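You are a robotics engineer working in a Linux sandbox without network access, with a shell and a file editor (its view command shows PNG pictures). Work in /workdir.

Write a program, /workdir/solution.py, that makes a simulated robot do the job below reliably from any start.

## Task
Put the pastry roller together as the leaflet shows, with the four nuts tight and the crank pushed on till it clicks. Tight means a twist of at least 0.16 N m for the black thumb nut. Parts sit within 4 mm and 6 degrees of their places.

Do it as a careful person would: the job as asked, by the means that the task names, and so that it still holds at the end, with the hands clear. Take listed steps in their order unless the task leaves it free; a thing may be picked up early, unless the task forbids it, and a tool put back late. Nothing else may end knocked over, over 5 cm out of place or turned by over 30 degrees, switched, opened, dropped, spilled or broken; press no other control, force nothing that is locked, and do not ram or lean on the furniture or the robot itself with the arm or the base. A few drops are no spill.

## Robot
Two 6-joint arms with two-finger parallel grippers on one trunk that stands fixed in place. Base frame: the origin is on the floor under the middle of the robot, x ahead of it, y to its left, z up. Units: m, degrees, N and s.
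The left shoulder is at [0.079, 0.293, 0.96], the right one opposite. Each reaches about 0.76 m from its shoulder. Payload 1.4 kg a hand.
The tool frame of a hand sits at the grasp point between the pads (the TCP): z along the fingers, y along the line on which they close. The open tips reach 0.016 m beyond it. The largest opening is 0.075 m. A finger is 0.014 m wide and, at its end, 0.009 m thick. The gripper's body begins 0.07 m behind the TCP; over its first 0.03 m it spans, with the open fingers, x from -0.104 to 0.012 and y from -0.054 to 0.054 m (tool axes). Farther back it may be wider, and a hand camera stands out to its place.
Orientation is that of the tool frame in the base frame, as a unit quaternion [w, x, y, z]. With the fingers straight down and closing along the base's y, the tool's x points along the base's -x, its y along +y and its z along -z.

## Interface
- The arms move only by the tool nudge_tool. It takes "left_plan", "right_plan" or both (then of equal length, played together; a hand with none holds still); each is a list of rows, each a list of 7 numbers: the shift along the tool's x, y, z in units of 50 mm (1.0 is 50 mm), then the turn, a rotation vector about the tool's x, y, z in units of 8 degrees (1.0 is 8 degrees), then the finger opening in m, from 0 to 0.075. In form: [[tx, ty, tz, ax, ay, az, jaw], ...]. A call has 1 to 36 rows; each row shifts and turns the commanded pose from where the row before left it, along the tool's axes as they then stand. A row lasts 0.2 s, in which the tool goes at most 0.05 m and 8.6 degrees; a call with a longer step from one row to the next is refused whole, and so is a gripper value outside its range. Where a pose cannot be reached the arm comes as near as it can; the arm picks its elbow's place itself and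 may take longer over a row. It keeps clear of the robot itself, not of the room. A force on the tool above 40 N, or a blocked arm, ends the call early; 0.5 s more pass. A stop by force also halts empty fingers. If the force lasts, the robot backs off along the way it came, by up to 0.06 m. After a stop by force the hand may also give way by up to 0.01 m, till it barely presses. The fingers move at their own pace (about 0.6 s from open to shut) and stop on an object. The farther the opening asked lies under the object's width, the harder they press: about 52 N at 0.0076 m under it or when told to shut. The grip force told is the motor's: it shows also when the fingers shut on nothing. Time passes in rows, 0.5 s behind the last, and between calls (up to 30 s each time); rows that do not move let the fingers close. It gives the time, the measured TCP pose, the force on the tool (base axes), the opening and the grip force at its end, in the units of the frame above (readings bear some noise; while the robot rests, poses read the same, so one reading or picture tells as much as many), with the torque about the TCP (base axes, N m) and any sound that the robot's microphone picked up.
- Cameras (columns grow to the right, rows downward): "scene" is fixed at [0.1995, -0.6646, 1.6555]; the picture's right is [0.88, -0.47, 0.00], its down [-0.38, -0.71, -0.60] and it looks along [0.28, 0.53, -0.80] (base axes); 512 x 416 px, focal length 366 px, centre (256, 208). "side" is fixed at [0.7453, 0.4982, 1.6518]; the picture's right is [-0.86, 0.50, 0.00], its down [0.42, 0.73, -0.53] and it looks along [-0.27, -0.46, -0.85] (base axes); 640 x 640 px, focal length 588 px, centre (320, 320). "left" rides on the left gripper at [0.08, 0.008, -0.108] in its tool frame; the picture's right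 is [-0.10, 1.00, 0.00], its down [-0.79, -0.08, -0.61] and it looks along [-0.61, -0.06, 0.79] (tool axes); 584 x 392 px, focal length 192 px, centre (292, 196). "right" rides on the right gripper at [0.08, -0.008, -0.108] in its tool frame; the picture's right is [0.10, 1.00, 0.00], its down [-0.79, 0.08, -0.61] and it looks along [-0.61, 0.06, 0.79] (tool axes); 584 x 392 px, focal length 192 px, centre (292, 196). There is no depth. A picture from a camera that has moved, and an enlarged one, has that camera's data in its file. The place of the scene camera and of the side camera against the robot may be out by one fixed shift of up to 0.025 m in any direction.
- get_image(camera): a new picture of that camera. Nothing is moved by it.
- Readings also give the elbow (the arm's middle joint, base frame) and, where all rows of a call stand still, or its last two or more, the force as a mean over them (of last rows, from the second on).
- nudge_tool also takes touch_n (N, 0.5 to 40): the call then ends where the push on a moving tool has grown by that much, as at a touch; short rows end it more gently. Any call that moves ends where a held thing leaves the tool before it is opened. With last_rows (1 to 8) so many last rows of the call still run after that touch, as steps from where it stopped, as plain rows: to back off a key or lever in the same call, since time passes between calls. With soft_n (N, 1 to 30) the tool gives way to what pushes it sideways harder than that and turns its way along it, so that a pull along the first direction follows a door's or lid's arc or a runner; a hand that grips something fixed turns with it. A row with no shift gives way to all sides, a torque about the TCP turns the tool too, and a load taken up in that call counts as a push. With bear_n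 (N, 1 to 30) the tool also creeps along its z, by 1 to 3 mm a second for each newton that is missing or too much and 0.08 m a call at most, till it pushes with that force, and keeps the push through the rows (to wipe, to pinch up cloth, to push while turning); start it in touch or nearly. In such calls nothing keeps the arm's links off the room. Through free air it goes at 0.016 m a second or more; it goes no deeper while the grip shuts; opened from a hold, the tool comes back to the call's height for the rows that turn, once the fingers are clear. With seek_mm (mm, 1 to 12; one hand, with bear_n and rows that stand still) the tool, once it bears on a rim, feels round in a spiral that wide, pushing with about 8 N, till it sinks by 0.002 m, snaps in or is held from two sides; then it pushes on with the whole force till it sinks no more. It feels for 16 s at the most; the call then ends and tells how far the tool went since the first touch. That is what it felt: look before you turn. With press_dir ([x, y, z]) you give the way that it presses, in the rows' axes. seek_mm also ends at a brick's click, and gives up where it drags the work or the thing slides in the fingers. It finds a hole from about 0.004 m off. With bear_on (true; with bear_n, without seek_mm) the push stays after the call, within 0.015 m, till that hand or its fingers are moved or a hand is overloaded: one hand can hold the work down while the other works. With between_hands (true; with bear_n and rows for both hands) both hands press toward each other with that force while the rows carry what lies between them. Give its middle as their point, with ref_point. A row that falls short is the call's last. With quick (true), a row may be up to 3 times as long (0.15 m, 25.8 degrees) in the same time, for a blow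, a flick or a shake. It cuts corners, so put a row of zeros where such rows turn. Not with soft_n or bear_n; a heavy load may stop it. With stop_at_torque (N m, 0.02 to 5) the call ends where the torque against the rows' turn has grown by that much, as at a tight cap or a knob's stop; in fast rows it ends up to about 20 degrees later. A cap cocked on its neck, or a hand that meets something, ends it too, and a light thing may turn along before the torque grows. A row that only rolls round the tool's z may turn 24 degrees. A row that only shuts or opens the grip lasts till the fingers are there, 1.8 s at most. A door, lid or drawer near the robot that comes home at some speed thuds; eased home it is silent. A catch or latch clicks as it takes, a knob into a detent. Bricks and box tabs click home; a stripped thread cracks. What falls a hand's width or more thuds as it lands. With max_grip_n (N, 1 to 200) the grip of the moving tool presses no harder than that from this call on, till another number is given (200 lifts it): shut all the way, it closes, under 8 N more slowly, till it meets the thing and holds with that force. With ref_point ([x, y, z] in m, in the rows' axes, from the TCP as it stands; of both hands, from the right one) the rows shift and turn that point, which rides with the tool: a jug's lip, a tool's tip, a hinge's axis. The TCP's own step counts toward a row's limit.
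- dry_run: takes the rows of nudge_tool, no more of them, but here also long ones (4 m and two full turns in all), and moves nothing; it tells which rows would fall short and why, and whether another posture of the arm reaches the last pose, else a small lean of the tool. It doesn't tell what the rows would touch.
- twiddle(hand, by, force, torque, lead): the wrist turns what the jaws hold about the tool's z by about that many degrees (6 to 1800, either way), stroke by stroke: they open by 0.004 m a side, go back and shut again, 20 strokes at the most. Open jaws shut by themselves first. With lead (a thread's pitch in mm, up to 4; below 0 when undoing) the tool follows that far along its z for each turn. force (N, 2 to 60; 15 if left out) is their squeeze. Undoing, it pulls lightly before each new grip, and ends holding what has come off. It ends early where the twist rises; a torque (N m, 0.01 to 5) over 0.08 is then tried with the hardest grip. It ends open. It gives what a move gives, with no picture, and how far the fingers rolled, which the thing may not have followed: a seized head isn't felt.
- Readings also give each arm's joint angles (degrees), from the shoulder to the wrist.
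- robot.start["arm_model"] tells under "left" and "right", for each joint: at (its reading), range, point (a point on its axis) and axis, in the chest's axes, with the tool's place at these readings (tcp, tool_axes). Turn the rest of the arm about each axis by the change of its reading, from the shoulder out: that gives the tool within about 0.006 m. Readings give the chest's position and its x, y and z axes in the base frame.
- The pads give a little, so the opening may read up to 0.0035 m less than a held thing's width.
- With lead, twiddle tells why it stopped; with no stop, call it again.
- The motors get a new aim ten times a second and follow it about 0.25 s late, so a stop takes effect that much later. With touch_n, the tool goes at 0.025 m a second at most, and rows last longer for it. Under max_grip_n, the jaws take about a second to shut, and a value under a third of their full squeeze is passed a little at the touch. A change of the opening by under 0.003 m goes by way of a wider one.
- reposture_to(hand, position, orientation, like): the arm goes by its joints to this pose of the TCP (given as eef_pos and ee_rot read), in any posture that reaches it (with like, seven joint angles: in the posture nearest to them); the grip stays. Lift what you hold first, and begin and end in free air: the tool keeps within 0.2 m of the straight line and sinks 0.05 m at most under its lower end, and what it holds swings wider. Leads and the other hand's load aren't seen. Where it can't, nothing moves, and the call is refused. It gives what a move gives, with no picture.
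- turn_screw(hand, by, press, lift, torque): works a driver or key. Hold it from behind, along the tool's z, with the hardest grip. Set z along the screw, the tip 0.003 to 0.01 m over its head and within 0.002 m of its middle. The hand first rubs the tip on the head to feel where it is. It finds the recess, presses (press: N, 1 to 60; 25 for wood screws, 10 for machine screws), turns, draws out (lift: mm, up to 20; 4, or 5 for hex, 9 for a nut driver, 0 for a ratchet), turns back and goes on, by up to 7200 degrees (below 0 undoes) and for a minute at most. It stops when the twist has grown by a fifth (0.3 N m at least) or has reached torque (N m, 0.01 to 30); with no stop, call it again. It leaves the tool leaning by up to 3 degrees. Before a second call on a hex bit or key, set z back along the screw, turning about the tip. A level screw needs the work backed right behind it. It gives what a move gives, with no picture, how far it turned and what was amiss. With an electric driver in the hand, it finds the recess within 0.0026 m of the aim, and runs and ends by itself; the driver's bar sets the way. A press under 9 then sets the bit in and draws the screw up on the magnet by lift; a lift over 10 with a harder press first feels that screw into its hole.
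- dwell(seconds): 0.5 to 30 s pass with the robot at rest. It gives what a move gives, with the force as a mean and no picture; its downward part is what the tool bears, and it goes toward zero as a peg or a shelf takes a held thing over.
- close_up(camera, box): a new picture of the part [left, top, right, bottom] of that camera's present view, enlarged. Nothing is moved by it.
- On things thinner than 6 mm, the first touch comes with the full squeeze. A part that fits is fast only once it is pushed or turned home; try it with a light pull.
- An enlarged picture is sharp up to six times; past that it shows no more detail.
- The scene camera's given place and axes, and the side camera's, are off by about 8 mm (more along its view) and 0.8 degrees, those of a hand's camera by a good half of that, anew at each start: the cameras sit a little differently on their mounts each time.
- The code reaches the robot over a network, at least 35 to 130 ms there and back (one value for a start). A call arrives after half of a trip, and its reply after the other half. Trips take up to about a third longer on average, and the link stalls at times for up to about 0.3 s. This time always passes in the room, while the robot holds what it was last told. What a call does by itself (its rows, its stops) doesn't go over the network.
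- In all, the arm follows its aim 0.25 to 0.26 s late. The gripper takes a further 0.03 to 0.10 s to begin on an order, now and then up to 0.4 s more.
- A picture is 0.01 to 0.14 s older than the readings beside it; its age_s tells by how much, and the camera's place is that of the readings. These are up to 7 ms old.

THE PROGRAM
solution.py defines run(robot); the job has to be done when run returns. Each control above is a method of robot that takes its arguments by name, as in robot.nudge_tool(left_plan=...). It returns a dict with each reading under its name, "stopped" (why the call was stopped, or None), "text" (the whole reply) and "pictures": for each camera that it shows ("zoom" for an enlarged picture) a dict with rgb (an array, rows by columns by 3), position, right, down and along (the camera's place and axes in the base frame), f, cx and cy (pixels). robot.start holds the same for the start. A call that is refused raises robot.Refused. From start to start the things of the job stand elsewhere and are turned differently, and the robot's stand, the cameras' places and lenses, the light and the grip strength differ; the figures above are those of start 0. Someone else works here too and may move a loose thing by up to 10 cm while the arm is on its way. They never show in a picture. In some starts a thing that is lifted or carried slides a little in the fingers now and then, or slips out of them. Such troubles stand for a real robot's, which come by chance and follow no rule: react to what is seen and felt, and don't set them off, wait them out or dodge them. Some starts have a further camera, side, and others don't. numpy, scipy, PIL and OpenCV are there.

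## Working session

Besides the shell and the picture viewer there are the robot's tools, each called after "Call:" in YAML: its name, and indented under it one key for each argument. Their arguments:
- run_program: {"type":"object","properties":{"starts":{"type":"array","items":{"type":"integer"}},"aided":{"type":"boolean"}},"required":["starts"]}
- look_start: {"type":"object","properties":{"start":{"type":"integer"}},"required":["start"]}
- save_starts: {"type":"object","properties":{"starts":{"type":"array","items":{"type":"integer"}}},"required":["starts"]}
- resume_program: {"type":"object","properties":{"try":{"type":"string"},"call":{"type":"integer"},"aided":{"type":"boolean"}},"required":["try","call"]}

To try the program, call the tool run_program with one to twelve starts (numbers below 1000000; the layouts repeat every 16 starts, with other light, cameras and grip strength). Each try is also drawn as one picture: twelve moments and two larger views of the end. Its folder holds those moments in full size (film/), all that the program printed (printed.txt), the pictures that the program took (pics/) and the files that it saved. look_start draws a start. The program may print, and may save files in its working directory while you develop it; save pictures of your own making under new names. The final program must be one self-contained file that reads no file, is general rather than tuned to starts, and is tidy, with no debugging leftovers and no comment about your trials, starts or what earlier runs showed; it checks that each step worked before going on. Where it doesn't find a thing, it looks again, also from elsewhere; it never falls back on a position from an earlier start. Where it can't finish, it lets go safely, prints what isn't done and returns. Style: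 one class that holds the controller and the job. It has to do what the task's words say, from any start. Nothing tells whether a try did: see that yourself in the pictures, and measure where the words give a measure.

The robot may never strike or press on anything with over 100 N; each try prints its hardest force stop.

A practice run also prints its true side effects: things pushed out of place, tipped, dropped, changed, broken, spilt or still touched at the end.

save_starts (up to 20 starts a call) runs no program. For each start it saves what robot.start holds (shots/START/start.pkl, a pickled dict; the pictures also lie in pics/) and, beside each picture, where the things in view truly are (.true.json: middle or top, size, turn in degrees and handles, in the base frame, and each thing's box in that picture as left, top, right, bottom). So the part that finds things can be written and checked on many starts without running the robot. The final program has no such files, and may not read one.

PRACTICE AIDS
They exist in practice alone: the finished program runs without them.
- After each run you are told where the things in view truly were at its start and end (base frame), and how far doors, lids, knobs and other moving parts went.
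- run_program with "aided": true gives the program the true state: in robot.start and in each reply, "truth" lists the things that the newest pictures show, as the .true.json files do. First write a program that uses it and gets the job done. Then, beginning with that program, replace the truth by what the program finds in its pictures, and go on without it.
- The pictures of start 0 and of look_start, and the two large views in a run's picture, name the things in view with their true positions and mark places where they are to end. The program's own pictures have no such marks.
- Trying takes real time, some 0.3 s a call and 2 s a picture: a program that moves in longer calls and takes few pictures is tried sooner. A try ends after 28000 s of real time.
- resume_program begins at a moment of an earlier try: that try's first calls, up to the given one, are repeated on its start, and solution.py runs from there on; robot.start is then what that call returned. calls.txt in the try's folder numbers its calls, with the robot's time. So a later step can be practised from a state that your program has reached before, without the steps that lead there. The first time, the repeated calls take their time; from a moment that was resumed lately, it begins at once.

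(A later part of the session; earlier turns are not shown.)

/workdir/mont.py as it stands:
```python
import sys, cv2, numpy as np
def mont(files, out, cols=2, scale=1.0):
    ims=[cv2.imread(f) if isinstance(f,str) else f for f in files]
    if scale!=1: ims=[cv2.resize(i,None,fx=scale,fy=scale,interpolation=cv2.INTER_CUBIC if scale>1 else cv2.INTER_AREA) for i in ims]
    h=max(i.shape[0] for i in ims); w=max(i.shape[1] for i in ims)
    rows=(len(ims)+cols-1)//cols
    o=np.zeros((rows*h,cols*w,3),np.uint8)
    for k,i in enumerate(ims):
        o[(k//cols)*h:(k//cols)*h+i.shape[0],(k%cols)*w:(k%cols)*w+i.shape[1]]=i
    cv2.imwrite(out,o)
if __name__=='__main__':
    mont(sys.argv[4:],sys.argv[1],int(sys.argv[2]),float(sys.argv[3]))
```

```bash
cd /workdir && dev/L 051_start107 815 850 | cut -c1-190; dev/L 051_start107 1030 1175 "search\|base " | cut -c1-190
```

```text
[815 1747] inspect crank pic 815 merit 0.59 score 0.61 share 0.97 gap 50.1 moved [0. 0.2 0.1 0.3 -0.3 0.1] 
[816 1747] base right pic 816 score 0.49 share 0.38 innov [1.7 1.3 2.1 -0.1 0.2 -0.1] -> [422.8 82.15 740.37 -82.18] 
[820 1750] settle 4 [1.9 2.5 -0.9 -0. -0.2 -0.4] -> [-0.6 -0.6 -1.4 0.3 -0.2 -0.1]
[821 1750] inspect crank pic 821 merit 0.62 score 0.64 share 0.97 gap 50.1 moved [0.2 -0. 0. 0.1 -0.3 0.2] 
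[822 1750] base right pic 822 score 0.48 share 0.39 innov [0.4 -1.3 -0.3 -0.1 -0.1 0.2] -> [422.68 82.15 740.41 -82.14] 
[824 1753] settle 2 [-2.2 -1.7 -1.6 0.4 -0.5 0.4] -> [-0.3 -0.1 -0.4 0.1 0. 0.1]
[825 1753] inspect crank pic 825 merit 0.59 score 0.61 share 0.97 gap 50.1 moved [-0.2 -0. -0.2 -0. 0.5 -0.1] 
[826 1753] base right pic 826 score 0.51 share 0.39 innov [-0.9 -1.3 1.3 -0.2 0.1 0.1] -> [422.52 82.35 740.53 -82.09] 
[827 1755] ENTER True aim [90. -0. 75. -0. 52.5] at [91.8 0.4 74.1 0.2 52.7] F [0.98 -0.94 -1. ]
[828 1756] ENTER True aim [85. -0. 75. -0. 52.5] at [87.6 0.2 74. 0.1 52.7] F [2.94 -2.83 -0.7 ]
[829 1757] glide True off [0.7 -6.9 -0.7 0.9 0.1 -0.3] F [-1.6, -3.9, -1.0]
[830 1758] glide True off [1.4 -12.6 -0.3 2.1 0.3 -0.5] F [-2.4, -2.6, 0.9]
[831 1759] glide True off [2. -18.4 0.5 3.2 0.3 -0.4] F [-2.3, -5.8, 0.9]
[832 1760] glide True off [2.4 -24.1 1.3 4.3 0.6 -0.7] F [-2.4, -6.9, 2.0]
[833 1761] glide True off [2.6 -30.3 1.6 5.6 1. -1. ] F [-1.5, -7.9, 1.7]
[833 1761] PUSH False 30 mm F [7.62 -2.57 1.7 ]
[834 1763] release crank [92.9 -1.4 73.6 -2.9 51.5]
[838 1768] base right pic 838 score 0.48 share 0.57 innov [1.2 -0.6 0.3 -0.2 0.2 -0. ] -> [422.4 81.77 740.39 -82.15] 
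[840 1778] base right pic 840 score 0.48 share 0.54 innov [0. -0.5 0.4 -0.3 0.2 -0.1] -> [422.52 81.49 740.41 -82.17] 
[842 1792] base right pic 842 score 0.57 share 0.38 innov [-0.8 -1. 0.5 -0.2 0.2 0.2] -> [422.46 81.4 740.5 -82.1 ] 
[842 1792] SETBACK the crank is not on the base
[848 1808] search crank 3 [448.3 -95.9 759.1 14.5 19.1] 0.58
[848 1808] REFIND crank [434.2 -12.8 814.5 -84.9 51.3] -> [443.7 -95.9 766.1 13.2 21.8] 
[848 1808] STEP 16 crank
[1031 2177] base right pic 1031 score 0.47 share 0.50 innov [-2.5 -1.4 1.4 -0. 0.3 0.2] -> [421.96 81.49 741.1 -82.06] 
[1033 2187] base right pic 1033 score 0.51 share 0.44 innov [-0.2 0.4 -0.1 -0. -0.1 -0.2] -> [422.03 81.56 741.17 -82.13] 
[1033 2187] SETBACK the crank is not on the base
[1039 2204] search crank 3 [466.8 -94.7 761. 25.5 18.8] 0.60
[1039 2204] REFIND crank [433.3 -13.6 813.4 -85.9 51.1] -> [461.5 -94.7 767.5 24.2 21.4] 
[1039 2204] STEP 16 crank
[1042 2228] sight crank pic 1042 merit 0.62 score 0.68 share 1.00 moved [1. -2.8 0.4 -6.1 0.1 0.7] 
[1042 2228] PICK crank right cost 52.8 skew 0 gap 40 tool [472.4 -92.9 782.2 -64.8 162.5] grip [10. -6.4 11.4]
[1043 2230] settle 1 [-2.9 -0.4 -9.8 0.8 1.1 0.7] -> [-1.6 -1. -2.7 0.4 0.3 -0.2]
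[1045 2232] settle 1 [-0.3 2.9 1.4 -0.5 -0.2 0.1] -> [1. 0.6 1.8 -0.1 0.2 -0. ]
[1045 2232] settle 0 [1. 0.6 1.8 -0.1 0.2 -0. ] -> [1. 0.6 1.8 -0.1 0.2 -0. ]
[1046 2234] shut 19.5
[1048 2235] inspect crank pic 1048 merit 0.64 score 0.70 share 0.79 gap 19.5 moved [2.3 -0.2 -1.3 -0. -8.4 -0.7] 
[1051 2246] release crank [286.5 58.5 18.6 -83.1 2.1]
[1054 2249] sight crank pic 1054 merit 0.45 score 0.46 share 1.00 moved [-0.1 1.5 1. -1.7 -1.7 -0.8] 
[1057 2264] sight crank pic 1057 merit 0.60 score 0.61 share 1.00 moved [-0. -1.2 -0.9 -1.4 -0.2 -0.2] 
[1057 2264] PICK crank right cost 22.2 skew 0 gap 71 tool [495.4 -257.4 766.1 103.1 152.3] grip [39.5 53.4 11.3]
[1058 2268] settle 1 [4.3 -1.7 -11. 0.5 6.2 -0.2] -> [-0.2 1.9 -1.6 -0.5 0.3 0.4]
[1060 2270] settle 1 [1.5 -1. -1.2 0.1 0.2 -0.1] -> [1.6 -0.7 -1.4 0.3 0.3 0.1]
[1060 2270] settle 0 [1.6 -0.7 -1.4 0.3 0.3 0.1] -> [1.6 -0.7 -1.4 0.3 0.3 0.1]
[1061 2272] shut 49.9
[1062 2273] glide True off [-1.6 -1.9 -7.2 0.3 -1. 0.1] F [-0.1, 0.6, -1.7]
[1063 2273] inspect crank pic 1063 merit 0.67 score 0.68 share 0.95 gap 49.9 moved [0.7 0.3 3.9 0.6 1.4 -0.8] 
[1065 2278] inspect crank pic 1065 merit 0.62 score 0.63 share 0.97 gap 49.9 moved [0.8 0.5 -1. 1.4 -0.5 0.6] 
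[1066 2278] base right pic 1066 score 0.51 share 0.39 innov [-1.4 -0.6 0.2 -0. -0. 0.1] -> [421.89 81.92 741.07 -82.1 ] 
[1068 2280] settle 2 [-3.2 0.9 -10.1 1.3 -0.3 0.8] -> [0.6 -0.8 -0.3 0.2 0.2 -0. ]
[1069 2280] inspect crank pic 1069 merit 0.61 score 0.62 share 0.97 gap 49.9 moved [-0.2 0. 0.3 0.2 0.3 0.2] 
[1070 2280] base right pic 1070 score 0.51 share 0.40 innov [1.2 0.1 0.1 -0.2 -0.1 0.1] -> [422.05 81.71 741.09 -82.08] 
[1073 2283] settle 3 [1.3 1.3 -0.3 0.4 0.4 0.2] -> [-0.3 -1.2 -0.8 0. -0.1 0. ]
[1074 2283] inspect crank pic 1074 merit 0.60 score 0.62 share 0.97 gap 49.9 moved [-0.1 0. 0.1 0.1 0.2 0. ] 
[1075 2283] base right pic 1075 score 0.50 share 0.41 innov [1.2 0.1 0.2 -0.1 -0.1 0. ] -> [422.19 81.5 741.1 -82.07] 
[1076 2285] ENTER True aim [90. -0. 75. -2. 45.] at [95.2 -2. 72.2 -2. 44.5] F [2.08 -1.7 -0.91]
[1077 2288] ENTER True aim [90. 1.2 76.7 -2. 45. ] at [96.5 0.2 73.3 -2.1 45. ] F [1.69 -2.35 -1.61]
[1078 2290] ENTER True aim [90. 1.5 78.2 -2. 45. ] at [96.1 -0. 76.6 -2.1 44.8] F [2.09 -2.41 -0.01]
[1079 2292] ENTER True aim [90. 0.3 77. -2. 45. ] at [96.5 0.6 74.1 -2.2 44.9] F [0.92 -1.34 -1.2 ]
[1081 2293] inspect crank pic 1081 merit 0.61 score 0.62 share 0.97 gap 49.9 moved [0. -0. -0. -0. -0. -0.] 
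[1082 2293] base right pic 1082 score 0.50 share 0.41 innov [-0.1 -0.1 0.4 -0.1 0. 0.1] -> [422.23 81.54 741.08 -82.04] 
[1083 2295] ENTER True aim [90. 1.3 76.8 -2. 45. ] at [97.2 2.9 74.5 -2.5 45.3] F [1.49 -3.04 -0.7 ]
[1084 2297] ENTER True aim [90. -1. 78.7 -2. 45. ] at [97.6 1.3 77.2 -2.3 45.3] F [0.82 -2.03 -0.5 ]
[1085 2300] ENTER True aim [90. -2.6 75.5 -2. 45. ] at [96.2 -2.2 74.6 -2.1 45.3] F [0.97 -1.75 -1.3 ]
[1086 2302] ENTER True aim [90. 0.8 76.7 -2. 45. ] at [97.8 2. 74.2 -2.4 45.3] F [2.44 -2.77 -0.8 ]
[1087 2304] ENTER True aim [90. -2.7 77.9 -2. 45. ] at [97.5 -2.4 76.9 -2.1 45.5] F [1.86 -1.17 -1. ]
[1088 2307] ENTER True aim [90. 0. 74.5 -2. 45. ] at [97.3 2.4 73.7 -2.2 45.3] F [1.69 -1.65 -0.3 ]
[1090 2308] inspect crank pic 1090 merit 0.60 score 0.61 share 0.97 gap 49.9 moved [-0.1 0. 0.1 0. 0.1 0. ] 
[1091 2308] base right pic 1091 score 0.51 share 0.41 innov [0.3 0.7 0.8 -0. -0. -0. ] -> [422.4 81.54 741.03 -82.02] 
[1092 2310] ENTER True aim [90. -0.9 78. -2. 45. ] at [96.4 -1.1 75.7 -1.8 44.8] F [0.9 -2.25 -1.3 ]
[1093 2312] ENTER True aim [90. -2.6 75.9 -2. 45. ] at [95.7 -3. 74.1 -2. 44.9] F [2.05 -1.2 -1.8 ]
[1094 2315] ENTER True aim [90. 2.3 76.1 -2. 45. ] at [96.9 2.1 75.3 -2.1 44.9] F [1.35 -2.61 -0.3 ]
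[1095 2317] ENTER True aim [90. -1.1 78.4 -2. 45. ] at [96.7 -2.2 76.7 -2. 45. ] F [2.64 -2.08 -0.9 ]
[1096 2319] ENTER True aim [90. 0.2 74. -2. 45. ] at [96.8 -1. 71.3 -2. 44.9] F [2.53 -3.58 -1.7 ]
[1097 2322] ENTER True aim [90. 3.1 78.7 -2. 45. ] at [96.6 2.5 77. -2.1 44.9] F [2.83 -1.4 -2.3 ]
[1099 2323] inspect crank pic 1099 merit 0.57 score 0.58 share 0.97 gap 49.9 moved [0.1 -0. -0.2 0. -0.1 -0. ] 
[1100 2323] base right pic 1100 score 0.50 share 0.40 innov [0. -0. 1.1 -0.1 0. 0. ] -> [422.45 81.57 740.99 -82.01] 
[1104 2326] settle 4 [-0.6 -0.7 -3.7 -0.1 -0.3 -0.2] -> [0.9 0.1 0.3 -0. 0.3 0.2]
[1105 2326] inspect crank pic 1105 merit 0.60 score 0.61 share 0.97 gap 49.9 moved [-0.1 0.1 0.2 -0. 0.1 0. ] 
[1106 2326] base right pic 1106 score 0.51 share 0.40 innov [-0.9 -1.3 -0.2 -0.2 -0. 0.2] -> [422.26 81.76 741.01 -81.97] 
[1107 2328] ENTER True aim [90. -1.9 77.2 -2. 45. ] at [96.5 -2.3 74. -2.4 45. ] F [1.6 -2.25 -1.31]
[1108 2331] ENTER True aim [90. 2.3 75.6 -2. 45. ] at [97.7 2.3 72.8 -2.2 44.9] F [3.08 -2.46 -1.11]
[1109 2333] ENTER True aim [90. 0.4 80.7 -2. 45. ] at [97.2 0.2 78.3 -2.4 45.2] F [4.2 -2.42 -1.11]
[1110 2336] ENTER True aim [90. -1.9 75.4 -2. 45. ] at [90.6 -0.9 73.9 -1.9 45.4] F [1.58 -3.05 -1.81]
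[1111 2337] ENTER True aim [85. -1.9 75.4 -2. 45. ] at [86.4 -1.9 73.7 -1.8 45.3] F [1.68 -2.36 -0.61]
[1112 2338] glide True off [0.3 -5.6 -0.6 1.1 -0.1 -0.3] F [-0.9, -3.0, 0.1]
[1113 2339] glide True off [0.5 -11.2 -0. 2. 0.2 -0.5] F [-2.3, -4.6, 1.2]
[1114 2340] glide True off [1.2 -17.4 1.1 2.9 0.6 -0.5] F [-2.9, -5.8, 0.3]
[1115 2341] glide True off [1.7 -23.5 2.2 3.9 0.8 -0.8] F [-3.2, -7.8, 0.3]
[1116 2343] glide True off [2.2 -29.2 2.6 4.7 1. -0.9] F [-3.9, -8.6, 2.6]
[1116 2343] PUSH False 30 mm F [7.97 -5.06 2.6 ]
[1117 2344] release crank [90. -3.9 75.3 -2.9 44.4]
[1121 2349] base right pic 1121 score 0.45 share 0.56 innov [0.7 0.2 0.4 0.2 -0.1 -0.6] -> [421.97 81.58 740.84 -82.17] 
[1121 2349] SEATED crank [13.6 1. 0.5 -45. 0.5 0.5] merits [0.34 0.36 0.3 0.39 0.37 0.36 0.35 0.36 0.3 0.39 0.38 0.35]
[1122 2358] shut 0.0
[1125 2363] settle 2 [7. -4.8 -42. 0.1 -0.2 -0.2] -> [0.3 -0.3 1.5 -0.3 0.1 0.2]
[1131 2370] glide True off [-0.1 -4.7 -3.2 0.4 0.1 0.7] F [-0.2, -1.2, 1.6]
[1132 2372] glide True off [0.9 -10. -3. 0.9 -0.6 1. ] F [-1.2, -3.7, 0.6]
[1133 2373] glide True off [1.9 -15.6 -2.8 1.2 -1.4 1.3] F [-0.5, -4.5, 0.3]
[1134 2374] glide True off [2.8 -20.9 -2.4 1.8 -2.1 1.6] F [-1.5, -6.2, 1.3]
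[1134 2374] PUSH False 54 mm F [5.94 -2.33 1.3 ]
[1138 2380] base right pic 1138 score 0.45 share 0.55 innov [-1. -0.4 0.4 0.2 -0. -0.2] -> [421.54 81.73 740.84 -82.24] 
[1138 2380] SEATED crank [14.3 0.5 0.1 -120. 0.6 0.6] merits [0.61 0.62 0.61 0.61 0.62 0.62 0.61 0.62 0.61 0.61 0.62 0.62]
[1139 2388] shut 0.0
[1143 2394] settle 3 [7.8 -0. -47.6 -0.4 0.1 -0. ] -> [0.5 0.1 0.3 0.1 0. -0.2]
[1150 2402] glide True off [1.4 -9.1 -0.6 0.5 -1.1 0.8] F [-1.5, -4.4, -0.4]
[1151 2404] glide True off [1.9 -14.6 -1.4 1.1 -1.8 1. ] F [-1.6, -4.4, 0.1]
[1152 2405] glide True off [3. -20.2 -1.3 1.4 -2.6 1.4] F [-1.1, -7.1, 1.9]
[1152 2405] PUSH False 54 mm F [6.89 -2.05 1.9 ]
[1156 2411] base right pic 1156 score 0.44 share 0.56 innov [-0. -0.8 -0.2 0.2 -0.2 -0.1] -> [421.12 81.8 740.82 -82.28] 
[1156 2411] SEATED crank [14.4 1.1 0.4 105. 0.4 -0.8] merits [0.51 0.54 0.51 0.53 0.52 0.52 0.52 0.51 0.53 0.51 0.53 0.52]
[1157 2418] shut 0.0
[1160 2424] settle 2 [6.2 0.5 -44.8 -0. -0.2 -0.6] -> [-0.2 -0.5 1. 0.2 0.1 0.5]
[1166 2431] glide True off [-1.3 -5. -1.6 0.4 -0.1 0.8] F [-1.5, -2.1, -0.2]
[1167 2432] glide True off [-0.2 -10.2 -0.9 0.7 -0.8 1.2] F [-0.8, -3.9, 0.9]
[1168 2433] glide True off [0.8 -15.5 -0.7 1.1 -1.5 1.5] F [-2.1, -6.7, 2.7]
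[1169 2434] glide True off [0.9 -20.7 -0.5 2. -2.3 1.7] F [-1.0, -6.3, 2.1]
[1169 2434] PUSH False 54 mm F [6.11 -1.84 2.1 ]
[1171 2437] SETBACK the crank does not click
[1172 2438] STEP 16 crank
[1174 2442] base right pic 1174 score 0.44 share 0.57 innov [-0. -0. -0.3 0.2 -0.2 -0.1] -> [420.87 81.89 740.83 -82.29] 
[1174 2442] SEATED crank [14.3 0.3 0.1 165. -0.1 -1. ] merits [0.49 0.5 0.46 0.48 0.49 0.51 0.5 0.48 0.49 0.46 0.51 0.5 ]
[1175 2448] shut 0.0
```

```bash
cd /workdir && ls runs/051_start107/o08[0-4]*.jpg runs/051_start107/o11[0-7]*.jpg | tr '\n' ' '; python3 mont.py /tmp/m.png 3 1 runs/051_start107/o0825_hand.jpg runs/051_start107/o0842_seat.jpg runs/051_start107/o1105_hand.jpg runs/051_start107/o1121_seat.jpg runs/051_start107/o1138_seat.jpg runs/051_start107/o1156_seat.jpg
```

```text
runs/051_start107/o0800_sight.jpg runs/051_start107/o0803_sight.jpg runs/051_start107/o0809_hand.jpg runs/051_start107/o0811_hand.jpg runs/051_start107/o0815_hand.jpg runs/051_start107/o0821_hand.jpg runs/051_start107/o0825_hand.jpg runs/051_start107/o0842_seat.jpg runs/051_start107/o1105_hand.jpg runs/051_start107/o1121_base.jpg runs/051_start107/o1121_seat.jpg runs/051_start107/o1138_seat.jpg runs/051_start107/o1156_base.jpg runs/051_start107/o1156_seat.jpg runs/051_start107/o1174_base.jpg runs/051_start107/o1174_seat.jpg 
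```

View /tmp/m.png

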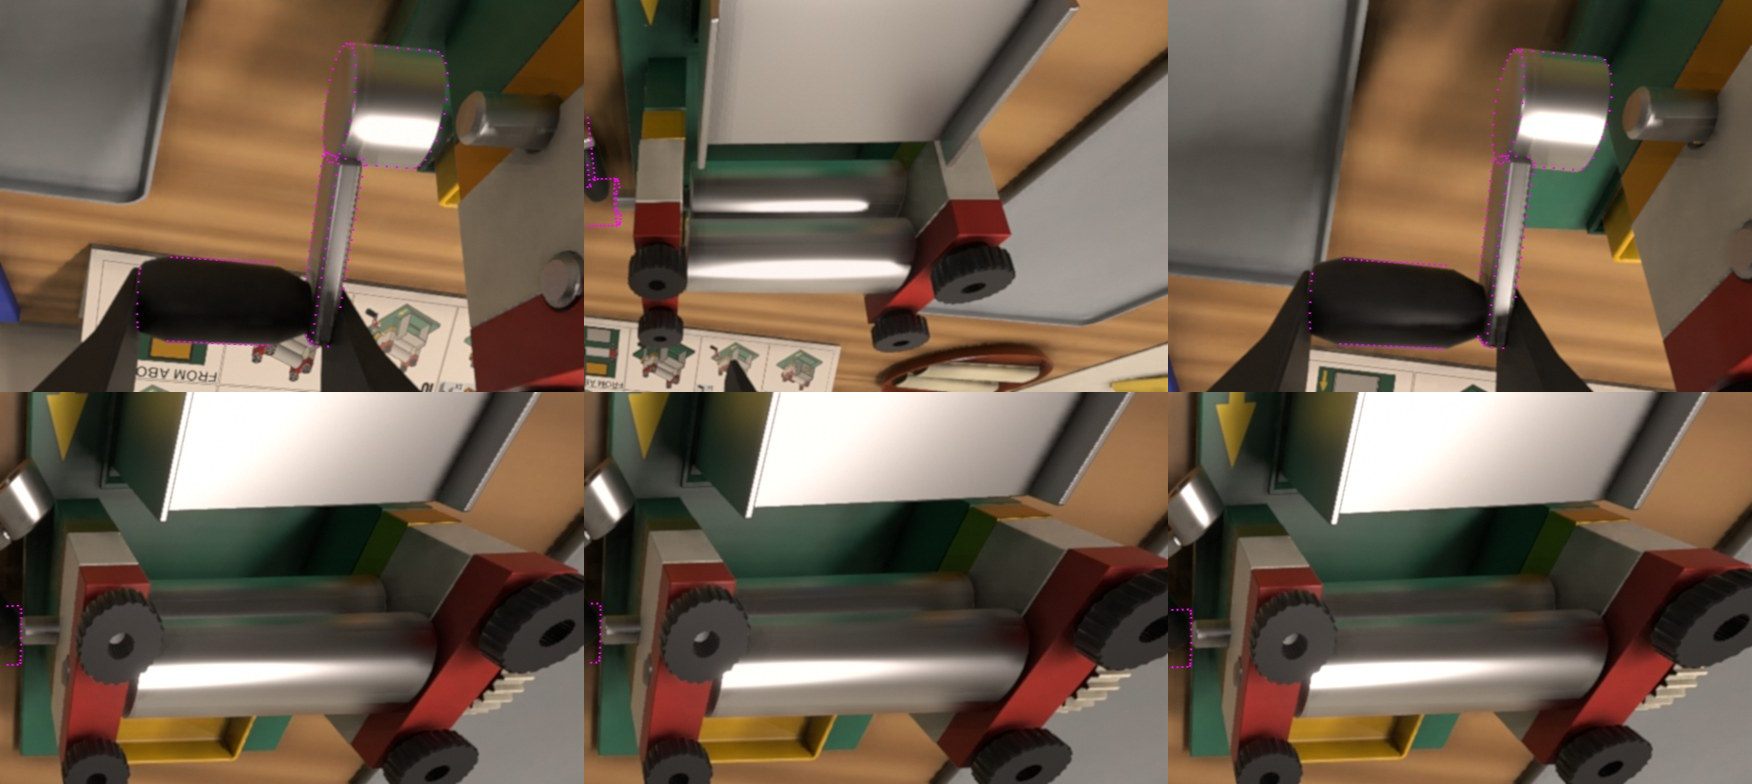

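```bash
cd /workdir; wc -l src/*.py; cat src/h_crank.py; cat src/i_job.py
```

```text
   225 src/a_geo.py
   356 src/b_shape.py
   248 src/c_vis.py
   631 src/d_ctl.py
   173 src/e_plan.py
   320 src/f_act.py
    89 src/g_nut.py
    40 src/h_crank.py
   114 src/i_job.py
  2196 total

    # ----------------------------------------------------------------------------------- crank

    def push_crank(self, arm, start, steps):
        """Pushes along the shaft, ever harder, till a click is heard; gives the last aim."""
        step = shift(*self.base.pose[:3, X] * -6 * MM)
        for _ in range(steps):
            if self.clicked or not self.glide(arm, step @ start, 0.004, start, rest=1):
                break
            start = step @ start
        return start

    def start_crank(self, arm, seat):
        """Slides the crank on the shaft and pushes it home; if it clicks, the roller is drawn back
        to the middle of its play."""
        self.clicked = False
        entered, _ = self.enter(arm, seat)
        pushed = self.push_crank(arm, entered, 5)
        if self.clicked:
            self.glide(arm, entered, 0.006, pushed, rest=1)
        else:
            self.ease(arm)
        self.release(arm, HOVER, 7 * MM if self.clicked else 5 * MM)

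    def click_crank(self, crank, seat):
        """Makes sure that the crank is on; if it has not clicked, the finger tips push its hub."""
        spot = origin(self.base.pose @ seat.pose @ shift(0.04))
        for _ in range(3):
            self.look_at(self.nearer_arm(spot), spot, 0.26)
            offset = self.seating(crank, seat)
            if self.clicked:
                return
            behind = origin(self.base.pose @ seat.pose @ shift(offset[X] + 0.036, 0, -0.006))
            moves = shift(*np.array([np.zeros(3), -0.02 * self.base.pose[:3, X], HOVER]).T)
            arm, tool = self.fingertips(crank, behind, moves)
            self.go(arm, shift(*HOVER) @ tool)
            self.settle(arm, tool, 2 * MM)
            self.glide(arm, tool, start=self.push_crank(arm, tool, 9))
            self.glide(arm, shift(*HOVER) @ tool)
        raise Setback("the crank does not click")

    # --------------------------------------------------------------------------------- the job

    def back_off(self, arm):
        """Lifts the hand straight up till it is clear of everything."""
        for _ in range(5):
            if self.clearance(arm, self.relief(), arm.q, arm.gap, self.load_skin(arm)) > 1:
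                break
            self.glide(arm, shift(z=0.03) @ self.pose(arm))

    def recover(self, setback, seat):
        """Gets back to empty hands and a true picture of the workplace."""
        if self.attempt:
            self.attempt[0].mishaps.append(self.attempt[1])
        if setback.thing is not None:
            setback.thing.missing, setback.thing.seat, setback.thing.home = True, None, False
        for arm in self.arms:
            if arm.load is not None and not self.holding(arm):
                arm.load.pose, arm.load.missing = self.pose(arm) @ arm.grip, True
                arm.load = None
            self.back_off(arm)
        if self.base.missing:
            self.find_base(self.nearer_arm(origin(self.base.pose)))
        for arm in self.arms:
            if arm.load is not None:
                self.set_down(arm, self.places_of(seat))
        place = self.base.pose @ seat.pose
        for thing in self.loose(seat.kind):
            if thing.missing:
                self.refind(thing, self.base.pose @ seat.landings)
                offset = np.abs(origin(inv(place) @ thing.pose))
                threaded = seat.kind in (*BLOCKS, "nut", "crank") and offset[seat.way_in == 0].max() < 5 * MM
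                if (threaded or offset.max() < 3 * MM) and not thing.misses:
                    thing.seat = seat.pose

    def make_way(self, seat):
        """Moves those parts for a seat aside that the machine would shut in as it grows."""
        places, coming = self.places_of(seat), LEAFLET[:FIRST_STEP[seat.kind]]
        for thing in self.loose(seat.kind):
            if thing.regrasps > 1 or norm(origin(thing.pose - self.base.pose)) > 0.22:
                continue
            reliefs = self.relief(-1), self.relief(-1, coming=coming)
            now, later = (min(self.plan_pick(arm, thing, places, relief).cost for arm in self.arms)
                          for relief in reliefs)
            if later > max(DETOUR, now + 6):
                thing.regrasps += 1
                stands = self.stands(thing, places, reliefs[1], resting(thing)[1])
                plan = self.approach([thing], stands)
                self.pick(plan)
                self.set_down(plan.arm, places, [stands])

    def install(self, seat):
        """Puts a part on the machine, unless it is there already, and makes it fast."""
        begin, finish = {"nut": (self.start_nut, self.tighten),
                         "crank": (self.start_crank, self.click_crank)}.get(
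                             seat.kind, (self.insert, self.confirm))
        thing = next((t for t in self.things if t.seat is seat.pose), None)
        if thing is None:
            arm = self.fetch(seat)
            thing = arm.load
            begin(arm, seat)
            thing.seat = seat.pose
        finish(thing, seat)
        thing.home, thing.pose = True, self.base.pose @ thing.seat

    def persist(self, task, seat):
        """Does a task for a seat, and begins anew after each setback."""
        setback = self.attempt = None
        for arm in self.arms:
            arm.mishaps = []
        for _ in range(8):
            try:
                if setback:
                    self.recover(setback, seat)
                return task(seat)
            except Setback as error:
                setback = error
        raise setback

    def put_away(self, arm):
        """Puts the load on a free spot, or else lowers it till it touches and lets go."""
        try:
            self.set_down(arm, self.places_of(LEAFLET[FIRST_STEP[arm.load.kind]]))
        except Setback:
            self.glide(arm, shift(z=-0.25) @ self.pose(arm), touch_n=8)
            self.release(arm, HOVER)

    def retire(self):
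        """Empties the hands and takes them away from the machine."""
        for arm in self.arms:
            with suppress(Setback):
                self.back_off(arm)
                if self.holding(arm):
                    self.put_away(arm)
        for arm in self.arms:
            with suppress(Setback):
                self.drive(arm, self.rest_joints(arm), self.relief())

    def work(self):
        """Does the whole job, or says what is left of it."""
        steps = list(LEAFLET)
        try:
            self.calibrate()
            self.survey()
            for number in FIRST_STEP.values():
                self.persist(self.make_way, LEAFLET[number])
            while steps:
                self.persist(self.install, steps[0])
                del steps[0]
        except (Setback, self.robot.Refused, np.linalg.LinAlgError) as error:
            left = Counter(step.kind for step in steps)
            print(f"Stopped because {error}. Not done:",
                  ", ".join(f"{count} x {kind}" for kind, count in left.items()))
        self.retire()
```

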